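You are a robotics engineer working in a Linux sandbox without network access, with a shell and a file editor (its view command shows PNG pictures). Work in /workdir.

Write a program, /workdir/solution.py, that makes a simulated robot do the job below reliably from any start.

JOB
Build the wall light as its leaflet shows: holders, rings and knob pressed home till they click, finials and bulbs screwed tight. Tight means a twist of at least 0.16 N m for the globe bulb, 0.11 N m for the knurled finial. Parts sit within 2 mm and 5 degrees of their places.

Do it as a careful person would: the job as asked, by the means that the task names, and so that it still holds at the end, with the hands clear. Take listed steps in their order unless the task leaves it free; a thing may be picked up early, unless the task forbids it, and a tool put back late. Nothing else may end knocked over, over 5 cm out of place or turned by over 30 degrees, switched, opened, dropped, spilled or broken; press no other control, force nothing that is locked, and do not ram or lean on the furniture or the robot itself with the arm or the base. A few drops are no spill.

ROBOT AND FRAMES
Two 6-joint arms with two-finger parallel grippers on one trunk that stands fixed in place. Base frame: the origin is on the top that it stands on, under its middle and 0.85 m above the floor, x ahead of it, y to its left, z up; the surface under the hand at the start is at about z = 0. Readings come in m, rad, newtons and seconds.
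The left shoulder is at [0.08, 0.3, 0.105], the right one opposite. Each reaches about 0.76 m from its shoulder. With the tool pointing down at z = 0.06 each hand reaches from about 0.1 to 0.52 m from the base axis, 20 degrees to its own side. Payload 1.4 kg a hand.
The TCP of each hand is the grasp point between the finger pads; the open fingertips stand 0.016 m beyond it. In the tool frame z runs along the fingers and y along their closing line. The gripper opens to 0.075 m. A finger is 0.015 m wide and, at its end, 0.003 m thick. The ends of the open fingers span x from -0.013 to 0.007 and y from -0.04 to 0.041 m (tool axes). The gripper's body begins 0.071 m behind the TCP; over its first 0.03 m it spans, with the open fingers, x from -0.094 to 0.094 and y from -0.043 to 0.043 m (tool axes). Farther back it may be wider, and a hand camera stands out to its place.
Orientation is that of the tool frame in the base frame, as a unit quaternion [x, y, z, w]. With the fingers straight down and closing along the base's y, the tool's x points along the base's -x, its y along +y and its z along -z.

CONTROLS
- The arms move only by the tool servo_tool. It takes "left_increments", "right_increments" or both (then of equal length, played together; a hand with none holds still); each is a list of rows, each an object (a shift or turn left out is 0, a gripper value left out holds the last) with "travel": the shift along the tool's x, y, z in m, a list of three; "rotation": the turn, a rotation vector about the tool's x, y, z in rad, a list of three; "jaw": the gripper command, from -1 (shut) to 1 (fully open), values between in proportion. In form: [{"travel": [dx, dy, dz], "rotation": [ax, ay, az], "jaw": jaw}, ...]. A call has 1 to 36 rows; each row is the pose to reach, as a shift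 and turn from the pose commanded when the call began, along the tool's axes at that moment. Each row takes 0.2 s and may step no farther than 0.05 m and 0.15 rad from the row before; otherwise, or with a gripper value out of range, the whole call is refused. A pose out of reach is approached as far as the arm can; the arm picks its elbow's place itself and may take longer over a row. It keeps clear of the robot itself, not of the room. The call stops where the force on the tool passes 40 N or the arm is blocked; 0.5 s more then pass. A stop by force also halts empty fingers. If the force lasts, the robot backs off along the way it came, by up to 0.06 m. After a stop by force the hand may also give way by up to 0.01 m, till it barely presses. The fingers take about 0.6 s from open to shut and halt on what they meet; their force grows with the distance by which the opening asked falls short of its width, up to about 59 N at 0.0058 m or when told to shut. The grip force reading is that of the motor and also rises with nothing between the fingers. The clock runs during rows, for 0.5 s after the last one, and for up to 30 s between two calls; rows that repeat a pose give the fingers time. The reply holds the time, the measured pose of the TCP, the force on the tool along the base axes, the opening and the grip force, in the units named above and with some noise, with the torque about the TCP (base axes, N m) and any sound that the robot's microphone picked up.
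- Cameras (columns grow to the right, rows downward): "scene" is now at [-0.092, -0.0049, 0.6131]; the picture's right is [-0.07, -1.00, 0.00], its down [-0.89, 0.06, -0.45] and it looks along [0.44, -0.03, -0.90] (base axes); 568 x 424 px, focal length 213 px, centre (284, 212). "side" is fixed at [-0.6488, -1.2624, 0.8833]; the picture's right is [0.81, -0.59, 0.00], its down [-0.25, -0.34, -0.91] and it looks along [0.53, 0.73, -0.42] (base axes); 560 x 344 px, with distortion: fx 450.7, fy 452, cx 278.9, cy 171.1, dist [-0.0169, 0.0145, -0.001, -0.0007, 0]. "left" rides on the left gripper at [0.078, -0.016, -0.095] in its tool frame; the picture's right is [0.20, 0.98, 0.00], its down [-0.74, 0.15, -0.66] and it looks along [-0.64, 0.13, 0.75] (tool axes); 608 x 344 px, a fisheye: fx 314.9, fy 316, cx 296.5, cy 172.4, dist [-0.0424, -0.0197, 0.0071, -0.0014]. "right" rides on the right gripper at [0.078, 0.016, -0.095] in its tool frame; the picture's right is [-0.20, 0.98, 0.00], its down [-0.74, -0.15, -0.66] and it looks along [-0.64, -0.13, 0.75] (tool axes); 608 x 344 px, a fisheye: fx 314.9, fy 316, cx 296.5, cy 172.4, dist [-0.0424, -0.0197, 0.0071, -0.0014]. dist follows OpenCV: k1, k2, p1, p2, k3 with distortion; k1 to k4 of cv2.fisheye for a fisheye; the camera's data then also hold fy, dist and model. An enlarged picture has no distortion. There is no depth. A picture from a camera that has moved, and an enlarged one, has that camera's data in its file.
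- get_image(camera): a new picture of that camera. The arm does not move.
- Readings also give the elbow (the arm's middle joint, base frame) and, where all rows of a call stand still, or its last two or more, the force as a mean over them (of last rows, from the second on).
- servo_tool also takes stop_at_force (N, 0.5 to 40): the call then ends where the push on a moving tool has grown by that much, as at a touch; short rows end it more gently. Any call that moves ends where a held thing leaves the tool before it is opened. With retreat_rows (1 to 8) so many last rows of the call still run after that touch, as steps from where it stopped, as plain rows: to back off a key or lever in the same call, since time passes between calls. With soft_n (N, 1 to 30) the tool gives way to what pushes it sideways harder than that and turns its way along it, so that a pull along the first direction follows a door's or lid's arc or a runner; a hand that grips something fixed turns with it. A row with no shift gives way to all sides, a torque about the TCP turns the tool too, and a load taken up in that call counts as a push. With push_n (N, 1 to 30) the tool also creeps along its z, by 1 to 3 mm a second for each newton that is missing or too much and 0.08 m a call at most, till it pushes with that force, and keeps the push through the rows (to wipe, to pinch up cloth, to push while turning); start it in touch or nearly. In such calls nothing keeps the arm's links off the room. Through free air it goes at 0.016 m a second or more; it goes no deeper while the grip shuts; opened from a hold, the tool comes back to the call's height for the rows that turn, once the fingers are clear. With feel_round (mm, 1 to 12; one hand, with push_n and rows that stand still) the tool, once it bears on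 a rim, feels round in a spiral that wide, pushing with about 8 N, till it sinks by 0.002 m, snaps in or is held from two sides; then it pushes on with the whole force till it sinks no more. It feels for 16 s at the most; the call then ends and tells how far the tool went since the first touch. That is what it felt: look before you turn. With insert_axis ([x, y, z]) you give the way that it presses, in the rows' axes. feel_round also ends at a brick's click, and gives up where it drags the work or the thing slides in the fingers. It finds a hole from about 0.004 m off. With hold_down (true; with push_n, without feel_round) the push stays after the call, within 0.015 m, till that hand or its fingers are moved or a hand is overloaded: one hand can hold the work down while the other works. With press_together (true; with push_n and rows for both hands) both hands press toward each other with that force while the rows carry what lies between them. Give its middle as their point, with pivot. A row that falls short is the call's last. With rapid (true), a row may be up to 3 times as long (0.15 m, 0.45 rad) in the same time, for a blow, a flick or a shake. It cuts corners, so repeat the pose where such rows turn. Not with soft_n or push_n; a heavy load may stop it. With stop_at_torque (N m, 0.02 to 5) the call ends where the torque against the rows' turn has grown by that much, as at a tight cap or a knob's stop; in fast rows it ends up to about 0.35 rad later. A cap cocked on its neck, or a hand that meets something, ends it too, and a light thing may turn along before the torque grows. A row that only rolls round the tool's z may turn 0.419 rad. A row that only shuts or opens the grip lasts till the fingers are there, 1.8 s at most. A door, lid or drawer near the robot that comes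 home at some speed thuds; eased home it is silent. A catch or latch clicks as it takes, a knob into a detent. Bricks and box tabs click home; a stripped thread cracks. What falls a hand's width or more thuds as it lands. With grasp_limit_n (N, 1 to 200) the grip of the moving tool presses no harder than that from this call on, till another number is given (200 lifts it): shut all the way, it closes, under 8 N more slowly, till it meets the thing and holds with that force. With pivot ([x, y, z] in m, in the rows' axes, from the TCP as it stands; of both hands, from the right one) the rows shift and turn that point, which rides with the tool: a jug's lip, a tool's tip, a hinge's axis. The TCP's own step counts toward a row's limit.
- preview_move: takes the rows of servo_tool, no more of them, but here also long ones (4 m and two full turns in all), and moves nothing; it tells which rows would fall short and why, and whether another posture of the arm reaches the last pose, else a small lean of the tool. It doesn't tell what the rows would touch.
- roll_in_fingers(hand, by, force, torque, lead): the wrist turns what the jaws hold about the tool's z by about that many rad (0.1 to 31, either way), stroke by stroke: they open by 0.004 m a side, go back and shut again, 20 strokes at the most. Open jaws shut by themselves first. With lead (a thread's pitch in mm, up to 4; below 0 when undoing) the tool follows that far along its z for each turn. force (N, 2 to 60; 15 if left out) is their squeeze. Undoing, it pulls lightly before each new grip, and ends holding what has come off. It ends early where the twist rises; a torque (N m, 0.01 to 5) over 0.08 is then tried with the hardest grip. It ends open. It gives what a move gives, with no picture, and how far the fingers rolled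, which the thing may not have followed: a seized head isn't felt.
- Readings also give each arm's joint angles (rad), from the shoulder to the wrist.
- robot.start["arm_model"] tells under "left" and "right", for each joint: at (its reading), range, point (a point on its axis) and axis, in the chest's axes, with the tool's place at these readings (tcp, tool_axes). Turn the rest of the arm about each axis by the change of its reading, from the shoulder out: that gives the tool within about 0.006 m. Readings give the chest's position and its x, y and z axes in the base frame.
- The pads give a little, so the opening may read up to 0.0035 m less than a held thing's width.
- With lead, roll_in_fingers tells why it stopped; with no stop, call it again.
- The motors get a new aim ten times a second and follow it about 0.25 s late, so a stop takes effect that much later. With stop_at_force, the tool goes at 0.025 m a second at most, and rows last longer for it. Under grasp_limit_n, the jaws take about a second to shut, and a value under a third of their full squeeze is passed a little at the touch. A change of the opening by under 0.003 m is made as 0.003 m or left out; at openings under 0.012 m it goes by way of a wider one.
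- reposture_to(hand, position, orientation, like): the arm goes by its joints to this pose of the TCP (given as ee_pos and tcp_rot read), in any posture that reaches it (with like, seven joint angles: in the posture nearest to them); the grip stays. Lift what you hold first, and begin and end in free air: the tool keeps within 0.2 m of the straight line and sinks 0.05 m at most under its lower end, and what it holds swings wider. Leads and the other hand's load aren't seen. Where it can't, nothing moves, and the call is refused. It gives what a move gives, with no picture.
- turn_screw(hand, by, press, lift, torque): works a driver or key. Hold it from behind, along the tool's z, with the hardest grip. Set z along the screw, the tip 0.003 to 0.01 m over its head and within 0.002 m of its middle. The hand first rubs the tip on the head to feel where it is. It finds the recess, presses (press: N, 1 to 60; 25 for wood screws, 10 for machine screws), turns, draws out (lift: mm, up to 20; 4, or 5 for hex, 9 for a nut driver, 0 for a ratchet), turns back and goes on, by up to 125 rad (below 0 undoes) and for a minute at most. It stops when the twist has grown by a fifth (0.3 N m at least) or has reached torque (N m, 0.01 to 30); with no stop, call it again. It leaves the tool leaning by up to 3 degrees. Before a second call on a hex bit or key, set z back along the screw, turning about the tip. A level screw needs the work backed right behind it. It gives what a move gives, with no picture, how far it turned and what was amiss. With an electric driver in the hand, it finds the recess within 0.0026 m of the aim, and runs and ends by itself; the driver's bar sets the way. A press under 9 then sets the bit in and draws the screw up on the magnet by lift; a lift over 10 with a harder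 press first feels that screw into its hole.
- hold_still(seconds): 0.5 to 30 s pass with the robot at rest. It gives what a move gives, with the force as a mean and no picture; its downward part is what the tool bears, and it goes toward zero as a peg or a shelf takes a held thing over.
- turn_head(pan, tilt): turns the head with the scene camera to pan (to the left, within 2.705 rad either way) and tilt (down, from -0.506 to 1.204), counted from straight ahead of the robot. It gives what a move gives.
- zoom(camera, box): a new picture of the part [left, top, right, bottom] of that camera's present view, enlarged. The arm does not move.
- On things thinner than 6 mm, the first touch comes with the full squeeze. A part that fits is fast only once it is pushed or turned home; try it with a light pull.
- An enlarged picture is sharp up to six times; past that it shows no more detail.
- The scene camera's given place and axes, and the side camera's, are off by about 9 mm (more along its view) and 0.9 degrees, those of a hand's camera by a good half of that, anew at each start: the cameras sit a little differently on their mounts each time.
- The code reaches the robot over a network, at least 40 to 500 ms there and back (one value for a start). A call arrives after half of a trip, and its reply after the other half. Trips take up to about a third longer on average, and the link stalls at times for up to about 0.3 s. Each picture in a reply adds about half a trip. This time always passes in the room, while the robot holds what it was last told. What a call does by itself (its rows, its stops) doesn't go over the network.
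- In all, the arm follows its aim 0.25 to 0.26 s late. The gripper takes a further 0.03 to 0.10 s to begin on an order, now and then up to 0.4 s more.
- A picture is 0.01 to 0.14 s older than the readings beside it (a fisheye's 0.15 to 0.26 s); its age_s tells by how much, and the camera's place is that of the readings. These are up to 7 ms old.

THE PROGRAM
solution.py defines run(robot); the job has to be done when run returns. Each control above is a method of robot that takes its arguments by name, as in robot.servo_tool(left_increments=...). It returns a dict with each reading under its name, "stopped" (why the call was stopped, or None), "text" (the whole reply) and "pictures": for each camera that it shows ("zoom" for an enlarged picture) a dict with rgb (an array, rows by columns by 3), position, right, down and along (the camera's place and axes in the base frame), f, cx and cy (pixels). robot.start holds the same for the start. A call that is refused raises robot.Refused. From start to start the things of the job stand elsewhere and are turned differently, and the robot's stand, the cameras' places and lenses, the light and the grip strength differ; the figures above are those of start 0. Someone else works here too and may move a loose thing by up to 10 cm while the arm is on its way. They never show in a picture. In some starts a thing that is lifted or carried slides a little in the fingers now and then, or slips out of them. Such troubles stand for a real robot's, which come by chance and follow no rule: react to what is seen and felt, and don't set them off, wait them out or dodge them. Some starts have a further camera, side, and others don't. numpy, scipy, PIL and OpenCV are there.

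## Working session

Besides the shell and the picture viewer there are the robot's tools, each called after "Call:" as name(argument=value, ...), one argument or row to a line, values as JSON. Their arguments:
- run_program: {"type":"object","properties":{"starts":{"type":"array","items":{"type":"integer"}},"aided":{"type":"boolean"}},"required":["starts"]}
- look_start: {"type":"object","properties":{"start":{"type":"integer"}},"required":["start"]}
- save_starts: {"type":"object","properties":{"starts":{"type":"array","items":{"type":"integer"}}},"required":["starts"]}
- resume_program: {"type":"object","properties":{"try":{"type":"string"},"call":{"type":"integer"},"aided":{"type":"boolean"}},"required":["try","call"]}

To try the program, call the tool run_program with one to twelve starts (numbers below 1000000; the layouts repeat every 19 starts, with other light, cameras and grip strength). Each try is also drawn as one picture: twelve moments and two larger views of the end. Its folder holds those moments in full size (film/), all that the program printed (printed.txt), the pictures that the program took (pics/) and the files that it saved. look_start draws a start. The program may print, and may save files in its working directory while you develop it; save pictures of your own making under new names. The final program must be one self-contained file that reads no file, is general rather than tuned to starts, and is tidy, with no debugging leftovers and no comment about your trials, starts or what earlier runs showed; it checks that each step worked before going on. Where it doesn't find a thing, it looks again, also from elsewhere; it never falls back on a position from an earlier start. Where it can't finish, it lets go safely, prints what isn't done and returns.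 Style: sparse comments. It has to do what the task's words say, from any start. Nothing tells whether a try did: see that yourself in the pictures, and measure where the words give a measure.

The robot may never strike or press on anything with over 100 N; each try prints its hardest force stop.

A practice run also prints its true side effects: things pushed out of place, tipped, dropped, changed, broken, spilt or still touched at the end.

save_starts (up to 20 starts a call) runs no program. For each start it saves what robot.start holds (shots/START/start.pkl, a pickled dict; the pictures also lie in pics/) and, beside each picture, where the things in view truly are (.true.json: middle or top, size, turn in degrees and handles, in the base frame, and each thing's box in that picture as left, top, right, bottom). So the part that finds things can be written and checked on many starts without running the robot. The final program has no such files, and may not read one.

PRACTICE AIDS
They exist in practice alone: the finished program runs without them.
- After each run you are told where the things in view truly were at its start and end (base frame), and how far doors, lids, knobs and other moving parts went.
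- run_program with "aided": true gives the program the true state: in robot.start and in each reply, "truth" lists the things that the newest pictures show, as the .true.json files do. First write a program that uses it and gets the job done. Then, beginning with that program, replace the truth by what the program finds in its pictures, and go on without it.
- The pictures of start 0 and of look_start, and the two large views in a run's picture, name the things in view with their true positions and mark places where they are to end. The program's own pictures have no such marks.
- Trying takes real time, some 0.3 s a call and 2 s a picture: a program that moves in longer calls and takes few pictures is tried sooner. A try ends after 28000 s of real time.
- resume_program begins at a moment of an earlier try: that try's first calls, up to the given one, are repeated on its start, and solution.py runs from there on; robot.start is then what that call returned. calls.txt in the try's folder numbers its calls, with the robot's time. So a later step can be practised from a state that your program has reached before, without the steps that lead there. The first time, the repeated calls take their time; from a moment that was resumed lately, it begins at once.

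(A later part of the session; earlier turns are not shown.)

```bash
cd /workdir && ls && wc -l src/*.py
```

```text
ba.py
dev_base.py
dev_tail.py
dv.py
ex
exp.py
mk.py
mont.py
pics
runs
shots
show.py
solution.py
src
start0
t_b4.py
t_b5.py
t_bd.py
t_board.py
t_board2.py
t_board3.py
t_cal.py
t_cal2.py
t_cal3.py
t_cal4.py
t_cal5.py
t_close.py
t_col.py
t_d2.py
t_dims.py
t_fing.py
t_fing2.py
t_grip.py
t_guard.py
t_guard2.py
t_k2.py
t_k3.py
t_kin.py
t_l.py
t_lag.py
t_map.py
t_parts.py
t_ph.py
t_rect.py
t_spot.py
t_spot2.py
t_tiles.py
t_tray.py
t_v.py
t_z.py
tmp
vw.py
  191 src/a_geom.py
  363 src/b_vision.py
  277 src/c_parts.py
  217 src/d_arm.py
  122 src/e_space.py
  208 src/f_bench.py
  128 src/g_survey.py
  277 src/h_handler.py
  104 src/i_job.py
 1887 total
```

```bash
cd /workdir && cat src/a_geom.py src/b_vision.py src/c_parts.py
```

```text
"""Builds the three-lamp wall light of the leaflet with a two-armed robot."""
import collections
import copy
import itertools
import math
import cv2
import numpy as np
from scipy.spatial.transform import Rotation

EX, EY, EZ = np.eye(3)
RAD = math.pi / 180


# ---------------------------------------------------------------- geometry

def vec(*v):
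    return np.array(v, float)


def norm(v):
    return math.sqrt(float(np.dot(v, v)))


def unit(v):
    return np.asarray(v, float) / (norm(v) + 1e-12)


def cross(a, b):
    return np.array([a[1] * b[2] - a[2] * b[1], a[2] * b[0] - a[0] * b[2], a[0] * b[1] - a[1] * b[0]])


def rot(v):
    return cv2.Rodrigues(np.asarray(v, float))[0]


def rotvec(R):
    return Rotation.from_matrix(R[:3, :3]).as_rotvec()


def pose(R=None, p=None):
    T = np.eye(4)
    if R is not None:
        T[:3, :3] = R
    if p is not None:
        T[:3, 3] = p
    return T


def shift(x=0.0, y=0.0, z=0.0):
    return pose(p=(x, y, z))


def spin(angle):
    return pose(rot(EZ * angle))


def inv(T):
    return pose(T[:3, :3].T, -T[:3, :3].T @ T[:3, 3])


def apply(T, points):
    return np.asarray(points) @ T[:3, :3].T + T[:3, 3]


def twist(v):
    return pose(rot(v[3:]), v[:3])


def untwist(T):
    return np.r_[T[:3, 3], rotvec(T)]


def rot_of(A, B):
    """The turn from A to B, in A's axes."""
    return cv2.Rodrigues(A[:3, :3].T @ B[:3, :3])[0].ravel()


def adjoint(T):
    """Takes a twist in the frame T to the frame that T is given in."""
    R = T[:3, :3]
    return np.block([[R, np.cross(T[:3, 3], R.T).T], [np.zeros((3, 3)), R]])


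def between(a, b):
    """The shortest rotation that takes direction a to direction b."""
    axis = cross(a, b)
    return rot(unit(axis) * math.atan2(norm(axis), np.dot(a, b)))


def angle_of(a, b):
    return math.atan2(norm(cross(a, b)), np.dot(a, b))


def wrap(angle, period=2 * math.pi):
    return (angle + period / 2) % period - period / 2


def heading(angle):
    return vec(math.cos(angle), math.sin(angle), 0)


def along_axis(axis, p):
    """A frame at p whose z is the given axis."""
    axis = unit(axis)
    x = unit(cross(EY if abs(axis[1]) < 0.9 else EX, axis))
    return pose(np.c_[x, cross(axis, x), axis], p)


def blend(A, B, s):
    return pose(A[:3, :3] @ rot(s * rotvec(A[:3, :3].T @ B[:3, :3])), A[:3, 3] + s * (B[:3, 3] - A[:3, 3]))


# -------------------------------------------------------------- kinematics

class Chain:
    """One arm: waist, three pitch joints, a sideways wrist joint and the roll."""
    UPPER, FORE, FORE_RISE, WRIST, TOOL, CRANK, OFFSET = 0.264, 0.245, 0.06, 0.074, 0.1663, 0.044, 0.02

    def __init__(self, model, chest):
        used = [0, 1, 3, 4, 5, 6]
        self.base = vec(*model['point'][0][:2], model['point'][1][2]) + chest
        self.side = -model['axis'][0][2]
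        self.low, self.high = np.array(model['range'])[used].T
        self.used = used

    def frames(self, q):
        """Shoulder, elbow, the two wrist points and the tool's pose."""
        out, lateral = heading(-self.side * q[0]), heading(math.pi / 2 - self.side * q[0])
        link = lambda a: out * math.sin(a) + EZ * math.cos(a)
        shoulder = self.base + out * self.OFFSET
        elbow = shoulder + self.UPPER * link(q[1])
        wrist = elbow + self.FORE * link(q[1] + q[2]) + self.FORE_RISE * link(q[1] + q[2] - math.pi / 2)
        pitch = q[1] + q[2] + q[3]
        centre = wrist + self.WRIST * link(pitch)
        swing, roll = self.side * (q[4] - math.pi / 2), -self.side * q[5]
        z = link(pitch) * math.cos(swing) + lateral * math.sin(swing)
        x0 = link(pitch + math.pi / 2)
        x = x0 * math.cos(roll) + cross(z, x0) * math.sin(roll)
        return shoulder, elbow, wrist, centre, pose(np.c_[x, cross(z, x), z], centre + self.TOOL * z + self.CRANK * x)

    def fk(self, q):
        return self.frames(q)[4]

    def ik(self, T):
        x, z = T[:3, 0], T[:3, 2]
        w = T[:3, 3] - self.TOOL * z - self.CRANK * x - self.base
        azimuth = math.atan2(w[1], w[0])
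        out, lateral = heading(azimuth), heading(azimuth + math.pi / 2)
        swing = math.asin(max(-1, min(1, z @ lateral)))
        pitch = math.atan2(z @ out, z[2]) % (2 * math.pi)
        r = math.hypot(w[0], w[1]) - self.OFFSET - self.WRIST * math.sin(pitch)
        h = w[2] - self.WRIST * math.cos(pitch)
        fore, reach = math.hypot(self.FORE, self.FORE_RISE), math.hypot(r, h)
        c = (reach ** 2 - self.UPPER ** 2 - fore ** 2) / (2 * self.UPPER * fore)
        if abs(c) > 1:
            return None
        bend = math.acos(c)
        q1 = math.atan2(r, h) - math.atan2(fore * math.sin(bend), self.UPPER + fore * c)
        q2 = bend + math.atan2(self.FORE_RISE, self.FORE)
        x0 = out * math.cos(pitch) - EZ * math.sin(pitch)
        roll = math.atan2(x @ cross(z, x0), x @ x0)
        return vec(-self.side * azimuth, q1, q2, pitch - q1 - q2, self.side * swing + math.pi / 2, -self.side * roll)

    def axes(self, q):
        """A point on each joint's axis, the axes, and the tool's pose."""
        shoulder, elbow, wrist, centre, T = self.frames(q)
        lateral = heading(math.pi / 2 - self.side * q[0])
        axes = [-self.side * EZ, lateral, lateral, lateral, self.side * cross(centre - wrist, lateral) / self.WRIST,
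                -self.side * T[:3, 2]]
        return np.array([self.base, shoulder, elbow, wrist, centre, centre]), np.array(axes), T

    def jacobian(self, q):
        """Shift of the TCP and turn of the tool, in the base's axes, for each joint."""
        points, axes, T = self.axes(q)
        return np.c_[np.cross(axes, T[:3, 3] - points), axes].T

    def weight(self, q):
        """Roughly the torque of gravity on each joint."""
        points, axes, T = self.axes(q)
        centres = np.r_[(points[1:4] + points[2:5]) / 2, [apply(T, (-0.044, 0, -0.11))]]
        loads = vec(1.2, 1.0, 0.75, 0.8) * 9.8
        moments = [loads[j:] @ (centres[j:] - points[j + 1]) for j in range(4)]
        return vec(0, *(m[0] * a[1] - m[1] * a[0] for m, a in zip(moments, axes[1:])), 0)

    def margin(self, q):
        return -1.0 if q is None else min((q - self.low).min(), (self.high - q).min())


def tool_pose(p, yaw, lean=0.0):
    """Fingers down, the camera looking along yaw; lean tips the fingers that way."""
    return pose(rot(EZ * yaw) @ rot(EY * (math.pi - lean)), p)


# ------------------------------------------------------------------ vision

GREY, BLUE, GREEN, RED = vec(.33, .34, .33), vec(0, 0, 1), vec(0, 1, 0), vec(1, 0, 0)
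WARM, ORANGE, ANY = vec(.6, .4, -1), vec(1, -.4, -.6), vec(0, 0, 0)
WOOD = vec(205, 166, 108)
AROUND = np.array([unit(v) for v in itertools.product((-1, 0, 1), repeat=3) if any(v)])


def camera_pose(picture):
    u, _, v = np.linalg.svd(np.c_[picture['right'], picture['down'], picture['along']])
    return pose(u @ v, picture['position'])


class View:
    """A pinhole picture; T is the best guess of the camera's pose."""

    def __init__(self, picture):
        self.rgb = picture['rgb']
        self.f, self.centre = picture['f'], vec(picture['cx'] - 0.5, picture['cy'] - 0.5)
        self.T = self.told = camera_pose(picture)
        self.size = vec(self.rgb.shape[1], self.rgb.shape[0])
        self.blocked = np.zeros(self.rgb.shape[:2], np.uint8)
        self.layers, self.cov, self.wood = {}, np.zeros((6, 6)), WOOD

    def reduced(self, k):
        small = copy.copy(self)
        small.size, small.f, small.centre, small.layers = self.size // k, self.f / k, (self.centre + 0.5) / k - 0.5, {}
        w, h = small.size.astype(int)
        small.rgb = cv2.resize(self.rgb[:h * k, :w * k], (w, h), interpolation=cv2.INTER_AREA)
        small.blocked = self.blocked[k // 2::k, k // 2::k][:h, :w].copy()
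        return small

    def wood_colour(self):
        """The colour of the bench top as this camera shows it."""
        uv = self.project([(x, y, 0) for x in np.arange(0.02, 0.44, 0.008) for y in np.arange(-0.5, 0.7, 0.008)])
        colours = sample(self.rgb, uv[self.usable(uv)][None])[0].astype(float)
        t = np.log(colours + 8)
        colours = colours[(t[:, 1] - t[:, 2] > 0.25) & (t[:, 0] - t[:, 1] > 0.06) & (t[:, 1] > 4.5)]
        return np.median(colours[colours[:, 1] >= np.median(colours[:, 1])], 0) if len(colours) > 100 else None

    def tint(self, name):
        """Which pixels have this colour, judged against the wood."""
        if name not in self.layers:
            rgb = cv2.GaussianBlur(self.rgb.astype(np.float32), (0, 0), 0.9) * (WOOD / self.wood).astype(np.float32)
            t = np.log(rgb + 8) - np.log(WOOD + 8).astype(np.float32)
            red, yellow, light = t[..., 0] - t[..., 1], t[..., 1] - t[..., 2], t[..., 1]
            shade = np.minimum(light, 0)
            redder, yellower = red + 0.3 * shade, yellow + 0.4 * shade
            green = (red < -0.29) & (yellow > -0.37) & (yellow < 0.1) & (light > -1.3)
            brass = ((yellower > 0.17) & (redder < 0.16)) | ((yellow > 0.12) & (red < -0.08))
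            self.layers.update(
                green=green, white=(yellow < -0.18) & (red > -0.29) & (light > -0.4),
                black=(light < -1.05) | ((light < -0.3) & (yellow < -0.27) & (red > -0.29)),
                shiny=brass | (cv2.GaussianBlur(self.rgb[..., 1], (3, 3), 0) > 243),
                amber=(redder > 0.07) & (yellower > 0.03) & (light > -0.9),
                wood=(abs(redder + 0.02) < 0.11) & (yellower < 0.17) & (yellower > -0.2) & (light > -0.9))
        return self.layers[name]

    def doubt(self, T, spread):
        """The twists by which a thing at T may seem off: its own spread and the camera's."""
        A = adjoint(inv(T))
        return np.linalg.cholesky(A @ self.cov @ A.T + spread @ spread.T + 1e-12 * np.eye(6))

    def tone(self, blur=0.8):
        if blur not in self.layers:
            self.layers[blur] = cv2.GaussianBlur(np.log(self.rgb.astype(np.float32) + 25), (0, 0), blur)
        return self.layers[blur]

    def response(self, cue, slack):
        """For 16 directions: is there an edge of this cue within slack pixels? At half size."""
        key = tuple(cue), slack
        if key not in self.layers:
            gx, gy = (cv2.Sobel(self.tone(), cv2.CV_32F, *d, scale=0.25) for d in ((1, 0), (0, 1)))
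            if cue.any():
                gx, gy = gx @ cue.astype(np.float32), gy @ cue.astype(np.float32)
            else:
                k = (gx * gx + gy * gy).argmax(2)[..., None]
                gx, gy = np.take_along_axis(gx, k, 2)[..., 0], np.take_along_axis(gy, k, 2)[..., 0]
            size, way = cv2.cartToPolar(gx, gy)
            size = np.clip((size - 0.04) / 0.16, 0, 1) * (self.blocked == 0)
            disc = cv2.getStructuringElement(cv2.MORPH_ELLIPSE, (2 * slack + 1,) * 2)
            maps = []
            for k in range(16):
                agree = np.cos(way - np.float32(k * math.pi / 8))
                m = (255 * size * np.clip(((agree if cue.any() else abs(agree)) - 0.85) / 0.1, 0, 1)).astype(np.uint8)
                maps.append(cv2.blur(cv2.dilate(m, disc), (slack | 1,) * 2)[::2, ::2])
            self.layers[key] = np.array(maps)
        return self.layers[key]

    def pixels(self, points):
        points = np.asarray(points)
        return self.f * points[..., :2] / np.maximum(points[..., 2:], 1e-4) + self.centre

    def project(self, points):
        return self.pixels(apply(inv(self.T), points))

    def rays(self, uv):
        xy = (np.asarray(uv, float) - self.centre) / self.f
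        return np.concatenate([xy, np.ones(xy.shape[:-1] + (1,))], -1)

    def on_level(self, uv, z):
        d = self.rays(uv) @ self.T[:3, :3].T
        return self.T[:3, 3] + d * ((z - self.T[2, 3]) / d[..., 2:])

    def block(self, points, radius=0.0):
        """Masks the hull of balls round these points."""
        p = (apply(inv(self.T), points)[:, None] + radius * AROUND).reshape(-1, 3)
        p = p[p[:, 2] > 0.01]
        if len(p):
            cv2.fillConvexPoly(self.blocked, cv2.convexHull(self.pixels(p).clip(-9000, 9000).astype(np.int32)), 1)

    def usable(self, uv, border=3):
        ok = ((uv >= border) & (uv < self.size - 1 - border)).all(-1)
        ij = np.where(ok[..., None], uv, 0).astype(int)
        return ok & (self.blocked[ij[..., 1], ij[..., 0]] == 0)


def sample(image, uv):
    uv = np.asarray(uv, np.float32)
    return cv2.remap(image, uv[..., 0], uv[..., 1], cv2.INTER_LINEAR, borderMode=cv2.BORDER_REPLICATE)


class Shape:
    """Edges to look for and the solids that may hide them. An edge's cue is the colour mix that rises inwards."""

    def __init__(self):
        self.fixed, self.turned, self.solids = [], [], []

    def edge(self, points, tangents, inward, cue, front=0.0, back=0.0):
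        """It is seen where the normal front faces the eye or the normal back does, but not both."""
        self.fixed.append((points, *(np.broadcast_to(v, points.shape) for v in (tangents, inward, cue, front, back))))
        return self

    def line(self, a, b, inward, cue, step=0.002, front=0.0, back=0.0):
        a, b = vec(*a), vec(*b)
        n = max(2, int(norm(b - a) / step))
        return self.edge(a + np.outer((np.arange(n) + 0.5) / n, b - a), unit(b - a), inward, cue, front, back)

    def oblong(self, half_x, half_y, z, cue, y=0.0, trim=0.002, between=None):
        """With between, it is a silhouette: the crease of two faces whose normals rise by these angles."""
        for out, along, a, b, step in ((EY, EX, half_y, half_x, 0.003), (EX, EY, half_x, half_y, 0.0015)):
            for s in (-1, 1):
                middle, half = vec(0, y, z) + s * a * out, (b - trim) * along
                faces = [s * out * math.cos(e) + EZ * math.sin(e) for e in between or ()]
                self.line(middle - half, middle + half, -unit(sum(faces)) if faces else -s * out, cue, step, *faces)
        return self

    def circle(self, r, z, cue, at=(0, 0), n=48, side=0, face=0, faces=None):
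        """With side it counts only on the near (1) or far half, with face only when seen from above (1) or below."""
        a = np.linspace(0, 2 * math.pi, n, endpoint=False)
        out = np.c_[np.cos(a), np.sin(a), 0 * a]
        normals = [nr * out + nz * EZ for nr, nz in faces or [(side, face)]]
        return self.edge(vec(*at, z) + r * out, np.c_[-out[:, 1], out[:, 0], 0 * a], -sum(normals) if faces else -out,
                         cue, *normals)

    def outline(self, profile, cue, at=(0, 0), step=0.0014):
        """The silhouette of a round body with the given (radius, height) profile, from the bottom up."""
        profile = np.array(profile, float)
        normals = [unit((dz, -dr)) for dr, dz in np.diff(profile, axis=0)]
        for (r, z), a, b in zip(profile[1:-1], normals, normals[1:]):
            if a[0] * b[1] - a[1] * b[0] > 0:
                self.circle(r, z, cue, at, max(12, int(2 * math.pi * r / step)), faces=(a, b))
        self.turned.append((profile, cue, vec(*at, 0), step))
        return self

< truncated lines 359-579 >
...5, 41))
    for x in (-114.5, 114.5):
        s.block(mm(x - 1.5, -11, 0), mm(x + 1.5, 37, 41))
    for at in SEATS:
        s.circle(0.016, SEAT_TOP, -GREY, at).circle(0.0132, SEAT_TOP, GREY, at).tube(0.0132, 0.016, 0, SEAT_TOP, at)
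        s.circle(0.0078, SEAT_FLOOR, WARM, at, 32).circle(0.0051, SEAT_FLOOR, -WARM, at, 24)
    return s


def finger_shape(gap):
    s = Shape()
    for k in (-1, 1):
        p = lambda x, y, z: (x * MM, k * (y * MM + gap / 2), z * MM)
        s.line(p(6, 2.94, 12.8), p(5.9, 7.63, -13.2), -k * EY, -GREY, 0.0011)
        s.line(p(5.9, 7.63, -13.2), p(5.9, 19.2, -40.8), -k * EY, -GREY, 0.0011)
        s.line(p(6, -0.28, 12.8), p(4.7, 2.16, -40.8), k * EY, -GREY, 0.0013, k * EY)
        s.line(p(5, -0.28, 13.8), p(-7.3, -0.41, 10.9), k * EY, -GREY, 0.0011, -k * EY)
        s.line(p(-7.3, -0.41, 10.9), p(-49.5, 2.42, -30.8), k * EY, -GREY, 0.002, -k * EY)
        s.line(p(6, 0.2, 13.8), p(6, 2.4, 13.8), -EZ, -GREY, 0.0003)
    return s


def finger_hulls(gap):
    """The corners of convex pieces that cover the fingers."""
    levels = [(15, -9, -1.2, 3.8), (-13, -33, -0.2, 8.6), (-60, -80, 1.5, 29)]
    return [np.array([(x * MM, k * (y * MM + gap / 2), z * MM) for z, back, inner, outer in levels[i:i + 2]
                      for x in (back, 6.5) for y in (inner, outer)]) for i in (0, 1) for k in (-1, 1)]


class Kind:
    """A round part: z runs up its axis from its foot and drums (r, low, high) bound it. It is taken at the height
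    grip, where it is width wide, with the fingertips one of the depths beyond that."""

    def __init__(self, name, count, tint, shape, drums, grip, width, depths, bore=0.0, lies=(), squeeze=30):
        self.name, self.count, self.tint, self.shape, self.squeeze, self.lies = name, count, tint, shape, squeeze, lies
        self.drums, self.depths, (self.grip, self.width, self.bore) = mm(*drums), mm(*depths), mm(grip, width, bore)
        self.radius, self.height = self.drums[:, 0].max(), self.drums[:, 2].max()
        self.middle = self.grip if name in ('bulb', 'finial') else self.height / 2
        around = np.array([heading(a) for a in np.arange(16) * math.pi / 8])
        self.rim = np.concatenate([r * around + EZ * z for r, low, high in self.drums for z in (low, high)])
        self.flesh = ((self.radius + self.bore) / 2 * around + EZ * self.height * 0.7 if bore else
                      np.concatenate([0.4 * r * around[::4] + EZ * (low + s * (high - low))
                                      for r, low, high in self.drums for s in (0.3, 0.7) if r > 0.5 * self.radius]))

    def resting(self, xy, floor, tilt=0.0, yaw=0.0):
        """Its pose on a floor, with its middle over xy."""
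        T = along_axis(heading(yaw) * math.sin(tilt) + EZ * math.cos(tilt), (*xy, 0)) @ shift(z=-self.middle)
        return shift(z=floor - apply(T, self.rim)[:, 2].min()) @ T

    def centre(self, T):
        return apply(T, EZ * self.middle)

    def spread(self, T, side, up, turn, tilt):
        """Twists for a shift, a turn about the vertical and a tilt, all about its middle."""
        return adjoint(inv(T) @ pose(p=self.centre(T))) * vec(side, side, up, tilt, tilt, turn)


def bulb_shape():
    a = np.linspace(-1.03, math.pi / 2, 12)
    s = Shape().outline(mm((7.9, 17), (12.3, 29.4)), BLUE).outline(np.c_[0.024 * np.cos(a), 0.05 + 0.024 * np.sin(a)], BLUE)
    s.circle(0.0079, 0.017, ANY, n=30, side=1).outline(mm((0, 1), (7.7, 1), (7.7, 17)), ANY, step=0.0028)
    return s.ball(0.0238, 0.05).tube(0, 0.0079, 0.001, 0.03)


def plate_shape():
    s = Shape().oblong(0.12, 0.028, 0.016, ANY).block(mm(-120, -28, 0), mm(120, 28, 16))
    for x in (-0.08, 0, 0.08):
        s.circle(0.0131, 0.016, ANY, (x, 0), 60)
    return s.circle(0.0032, 0.016, ANY, (-0.04, 0), 16).circle(0.0032, 0.016, ANY, (0.04, 0), 16)


HOLDER = Kind('holder', 3, 'white', Shape().outline(mm((0, 0), (10.8, 0), (12.5, 1.7), (12.5, 50.6), (0, 50.6)), BLUE)
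              .circle(0.0088, 0.0497, -BLUE, n=36, face=1).tube(0, 0.0125, 0.0017, 0.0497),
              [(12.5, 0, 50.6)], 38, 25, (10, 7, 4), lies=(90,))
FINIAL = Kind('finial', 2, 'shiny', Shape().outline(mm((0, 0), (6.9, 0), (6.9, 10), (4.9, 10), (4.9, 19.2), (8.85, 19.6),
                                                       (8.85, 30), (6.7, 32), (0, 32)), WARM, step=0.0008)
              .circle(0.00885, 0.03, ANY, n=40, side=1).tube(0, 0.0069, 0, 0.01).tube(0, 0.0049, 0, 0.032)
              .tube(0, 0.0088, 0.02, 0.03), [(7, 0, 10), (5, 10, 19), (9, 19, 32)], 25, 17.7, (6, 4, 2.5), lies=(84,))
ROSETTE = Kind('rosette', 3, 'shiny', Shape().outline(mm((0, 0), (21.95, 0), (21.95, 8.7), (19.1, 11.9), (0, 11.9)), WARM)
               .circle(0.02195, 0.0087, ANY, n=80, side=1).circle(0.0131, 0.0119, ANY, n=60, face=1)
               .tube(0.0131, 0.02195, 0, 0.0087), [(22, 0, 12)], 5.5, 44, (3.5, 2, 0.5), bore=13.1)
SHADE = Kind('shade', 3, 'amber', Shape().outline(mm((0, 0), (25, 0), (29, 13.2), (0, 13.2)), ORANGE)
             .circle(0.0132, 0, -ORANGE, n=60, side=-1).circle(0.0132, 0.002, -ORANGE, n=60, side=1),
             [(26.2, 0, 5), (27.7, 5, 10), (29, 10, 14)], 12, 58, (8, 6, 4), bore=13.2, squeeze=14)
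RING = Kind('ring', 3, 'black', Shape().outline(mm((0, 0), (16.85, 0), (16.85, 15.8), (0, 15.8)), -GREY)
            .circle(0.0128, 0.0158, ANY, n=60, face=1).circle(0.01685, 0.0158, ANY, n=70, side=1)
            .tube(0.0128, 0.01685, 0, 0.0158), [(17, 0, 16)], 11, 33.7, (4.5, 3, 1.5), bore=12.8)
BULB = Kind('bulb', 3, 'white', bulb_shape(), [(8, 0, 17), (11, 17, 28), (18, 29, 66), (22.5, 41.5, 58.5), (24, 49, 51),
                                               (9, 60, 73)], 50, 48, (13, 9, 6), lies=(71, 90), squeeze=18)
KNOB = Kind('knob', 1, 'black', Shape().outline(mm((0, 0), (10.9, 0), (10.9, 16.7), (9.8, 18), (0, 18)), -GREY, step=0.0008)
            .circle(0.0109, 0.0167, ANY, n=50, side=1).tube(0, 0.0108, 0, 0.0167), [(11, 0, 18)], 11, 21.8, (6, 4, 2),
            lies=(90,))
PLATE = Kind('plate', 1, None, plate_shape(), [(28, 0, 16)], 10, 56, (6, 4), squeeze=35)
CUP = Shape().circle(0.0118, 0.0153, GREY, n=60, side=1).circle(0.0089, 0.0153, -GREY, n=50).tube(0.0089, 0.0118, 0, 0.0153)
PLATE.rim = mm(*[(x, y, z) for x in range(-120, 121, 15) for y in (-28, 28) for z in (0, 16)])
ROUND_KINDS = SHADE, BULB, RING, ROSETTE, HOLDER, FINIAL, KNOB
BOARD = board_shape()
# half sizes and posts (x, y, radius, height) of the tray with the pegs and the tray with the cups
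TRAYS = [(mm(125, 135), mm((29, -40, 2, 9), (29, 40, 2, 9))), (mm(125, 125), mm(*[(79, y, 12, 16) for y in (-84, 0, 84)]))]


def share(view, tint, points):
    uv = view.project(points)
    ij = uv[view.usable(uv)].round().astype(int)
    return view.tint(tint)[ij[:, 1], ij[:, 0]].mean() if len(ij) else 0.0


def silhouette(view, kind, T):
    return cv2.convexHull(view.project(apply(T, kind.rim)).clip(-4000, 4000).astype(np.int32))


def colour_score(view, kind, T):
    """Is the part's colour there, and does it end where the part does?"""
    if not kind.tint:
        return 1.0
    centre = kind.centre(T)
    sight = unit(centre - view.T[:3, 3])
    flat = apply(T, kind.rim) - centre
    flat -= np.outer(flat @ sight, sight)
    ways = apply(along_axis(sight, 0), [heading(a) for a in np.arange(24) * math.pi / 12])
    halo = centre + ways * ((ways @ flat.T).max(1) + 0.004)[:, None]
    inside, outside = share(view, kind.tint, apply(T, kind.flesh)), share(view, kind.tint, halo)
    return min(1, 0.2 + 1.3 * inside) * min(1, 1.25 - outside)


def slide(view, shape, T, reach):
    """The best edge score of a shape near T, and the picture shift that gives it."""
    trace = Trace(view, shape, inv(view.T) @ T, clip=False)
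    pick = np.linspace(0, len(trace.uv) - 1, 70).astype(int)
    ways = np.round(np.arctan2(trace.normal[pick, 1], trace.normal[pick, 0]) / (math.pi / 8)).astype(int) % 16
    n = int(reach / 2) + 1
    total = np.zeros((2 * n + 1, 2 * n + 1), np.int32)
    for (u, v), way, cue in zip(((trace.uv[pick] + 1) / 2).astype(int) - n, ways, trace.cues[pick]):
        patch = view.response(cue, 2)[way, max(v, 0):max(0, v + 2 * n + 1), max(u, 0):max(0, u + 2 * n + 1)]
        total[max(-v, 0):max(-v, 0) + patch.shape[0], max(-u, 0):max(-u, 0) + patch.shape[1]] += patch
    v, u = np.unravel_index(cv2.blur(total, (2, 2)).argmax(), total.shape)
    return total[v, u] / (255 * len(pick)), 2 * vec(u - n - 0.5, v - n - 0.5)


def mouth_end(view, T):
    """1 where a lying holder's dark mouth is at the top of T, -1 where it is at the foot, 0 where no end is in sight."""
    for end, z in ((1, HOLDER.height - 0.001), (-1, 0.001)):
        face = apply(T, [EZ * z + 0.004 * heading(a) for a in range(6)])
        if end * T[:3, 2] @ unit(view.T[:3, 3] - face[0]) > 0.2 and view.usable(view.project(face)).all():
            return -end if share(view, 'white', face) + share(view, 'wood', face) > 0.5 else end
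    return 0


def rest_fit(view, kind, T, side=0.002, cover=(), tries=300):
    """The fit of a part that rests near T, with a score that also counts its colour."""
    lying = T[2, 2] < 0.9
    tilt = (0.15 if kind is BULB else 0.06) if lying else 0.05 if kind is BULB else 0.004
    turn = 0.15 if lying else 0.03 if kind is PLATE else 1e-4
    if kind is BULB and not lying:
        cover = [*cover, (CUP, inv(view.T) @ T)]
    fit = find(view, kind.shape, T, kind.spread(T, side, 0.0015, turn, tilt), cover, tries, best=2)
    end = mouth_end(view, fit.T) if fit and kind is HOLDER and lying else 1
    if end < 0:
        T = fit.T @ shift(z=kind.height) @ pose(rot(EX * math.pi))
        fit = find(view, kind.shape, T, kind.spread(T, 0.001, 0.0015, 0.03, 0.03), cover, 0)
    if fit:
        fit.sure = end != 0
        fit.kind, fit.score = kind, fit.quality * colour_score(view, kind, fit.T)
    return fit


def spot(view, kind, floor, allowed, taken, most=8):
    """Fits of the parts of a kind in a view; floor(xy) is the height they rest on, allowed(xy) where they may be."""
    px = view.f / norm(view.on_level(view.size / 2, 0.01) - view.T[:3, 3])
    k = max(1, int(px / 1250))
    small = view.layers.setdefault(k, view.reduced(k))
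    grid = np.stack(np.meshgrid(*(np.arange(0, n, 4) for n in small.size)), -1)
    region = allowed(small.on_level(grid, min(kind.radius, kind.middle))[..., :2]) & (small.rays(grid) @ small.T[2, :3] < 0)
    region = cv2.resize(region.astype(np.uint8), small.blocked.shape[::-1], interpolation=cv2.INTER_NEAREST)
    mask = (small.tint(kind.tint) * region * (small.blocked == 0)).astype(np.float32)
    for other, T in taken:
        cv2.fillConvexPoly(mask, silhouette(small, other, T), 0)
        cv2.polylines(mask, [silhouette(small, other, T)], True, 0, 5)
    size = px / k * max(kind.radius, 0.4 * kind.height if kind is not BULB else 0)
    turns = 8 if kind is KNOB else 16
    postures = [(t * RAD, n * 2 * math.pi / turns) for t in kind.lies for n in range(turns)]

    def placed(uv, tilt, yaw):
        height = kind.centre(kind.resting((0, 0), 0, tilt, yaw))[2]
        level = floor(small.on_level(uv, height + 0.003)[:2])
        return kind.resting(small.on_level(uv, height + level)[:2], level, tilt, yaw)

    found = []
    for _ in range(most):
        density = cv2.blur(cv2.blur(mask, (int(1.6 * size) | 1,) * 2), (int(size) | 1,) * 2)
        _, peak, _, uv = cv2.minMaxLoc(density)
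        if peak < 0.12:
            break
        trials = [(*slide(small, kind.shape, placed(uv, *p), 0.7 * size + 4), p) for p in [(0, 0)] + postures]
        trials = [t for t in trials[:1] + sorted(trials[1:], key=lambda t: -t[0])[:3] if t[0] > 0.3]
        fits = [rest_fit(small, kind, placed(uv + move, *p)) for _, move, p in trials]
        fits = [f for f in fits if f and f.score > 0.35 and allowed(kind.centre(f.T)[:2])]
        fits = [rest_fit(view, kind, f.T, 0.001, tries=0) if k > 1 else f for f in fits]
        fit = max(filter(None, fits), key=lambda f: f.score, default=None)
        cv2.circle(mask, uv, int(0.9 * size), 0, -1)
        if fit and fit.score > 0.35:
            cv2.fillConvexPoly(mask, silhouette(small, kind, fit.T), 0)
            cv2.polylines(mask, [silhouette(small, kind, fit.T)], True, 0, 5)
            found.append(fit)
    return found


def plan_match(view, channels, z, patches, yaws, best=3, near=None):
    """Poses at which a pattern of (channel, worth, x, y, half x, half y) patches best matches the bench seen from above."""
    cell = 0.004
    xs, ys = np.arange(-0.05, 0.62, cell), np.arange(-0.8, 0.95, cell)
    cells = np.stack(np.meshgrid(xs, ys, [z], indexing='ij'), -1)[:, :, 0]
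    uv = view.project(cells)
    maps = [np.where(view.usable(uv), sample(c.astype(np.float32), uv), np.float32(0.4)) for c in channels]
    offsets = np.stack(np.meshgrid(*[np.arange(-42, 43) * cell] * 2, indexing='ij'), -1)
    inside = (cells[..., 0] > 0.12) & (cells[..., 0] < 0.46) & (near(cells[..., :2]) if near else True)
    found = []
    for yaw in yaws:
        local, kernels = offsets @ rot(EZ * yaw)[:2, :2], np.zeros((len(maps), 85, 85), np.float32)
        for channel, worth, x, y, half_x, half_y in patches:
            patch = (abs(local - (x, y)) <= (half_x, half_y)).all(-1)
            kernels[channel] += worth * patch / patch.sum()
        _, value, _, (j, i) = cv2.minMaxLoc(sum(cv2.filter2D(m, -1, k) for m, k in zip(maps, kernels)), np.uint8(inside))
        found.append((value, shift(xs[i], ys[j]) @ spin(yaw)))
    return [T for _, T in sorted(found, key=lambda f: -f[0])[:best]]


def board_guesses(view):
    bare = view.tint('wood') | view.tint('green')
    channels = bare, view.tint('white'), ~(bare | view.tint('white') | view.tint('black'))
    patches = [(0, -1, 0, 0, 0.133, 0.048), (1, 1, 0, 0.013, 0.115, 0.022), (2, 1, 0, -0.033, 0.13, 0.014),
               (2, 0.25, 0.126, 0, 0.007, 0.046), (2, 0.25, -0.126, 0, 0.007, 0.046),
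               (0, 0.3, 0, -0.068, 0.13, 0.01), (0, 0.3, 0, 0.068, 0.13, 0.01)]
    return plan_match(view, channels, 0.026, patches, np.arange(0, 360, 6) * RAD, 6)


def tray_guess(view, half, near):
    a, b = half
    patches = [(0, 1, 0, 0, a, b), (1, -1, 0, 0, a, b)] + [
        (c, w, *p) for c, w in ((0, -0.2), (1, 0.1)) for s in (-1, 1)
        for p in ((s * (a + 0.012), 0, 0.01, b), (0, s * (b + 0.012), a, 0.01))]
    return plan_match(view, (view.tint('green'), view.tint('wood')), 0.006, patches, np.arange(-24, 25, 3) * RAD, 1, near)[0]


def tray_shape(half):
    return Shape().oblong(*half, 0.007, vec(-1.6, 1.3, 0), trim=0.005)


def plate_guesses(view, near):
    channels = ~(view.tint('wood') | view.tint('green')) | view.tint('white'), view.tint('black') | view.tint('green')
    patches = [(0, 1, 0, 0, 0.118, 0.026), (0, -0.3, 0, 0.046, 0.12, 0.008), (0, -0.3, 0, -0.046, 0.12, 0.008),
               (1, -1, 0, 0, 0.118, 0.026)] + [(1, 0.4, x, 0, 0.009, 0.009) for x in (-0.08, 0, 0.08)]
    return plan_match(view, channels, 0.02, patches, np.arange(0, 180, 5) * RAD, 3, near)
```

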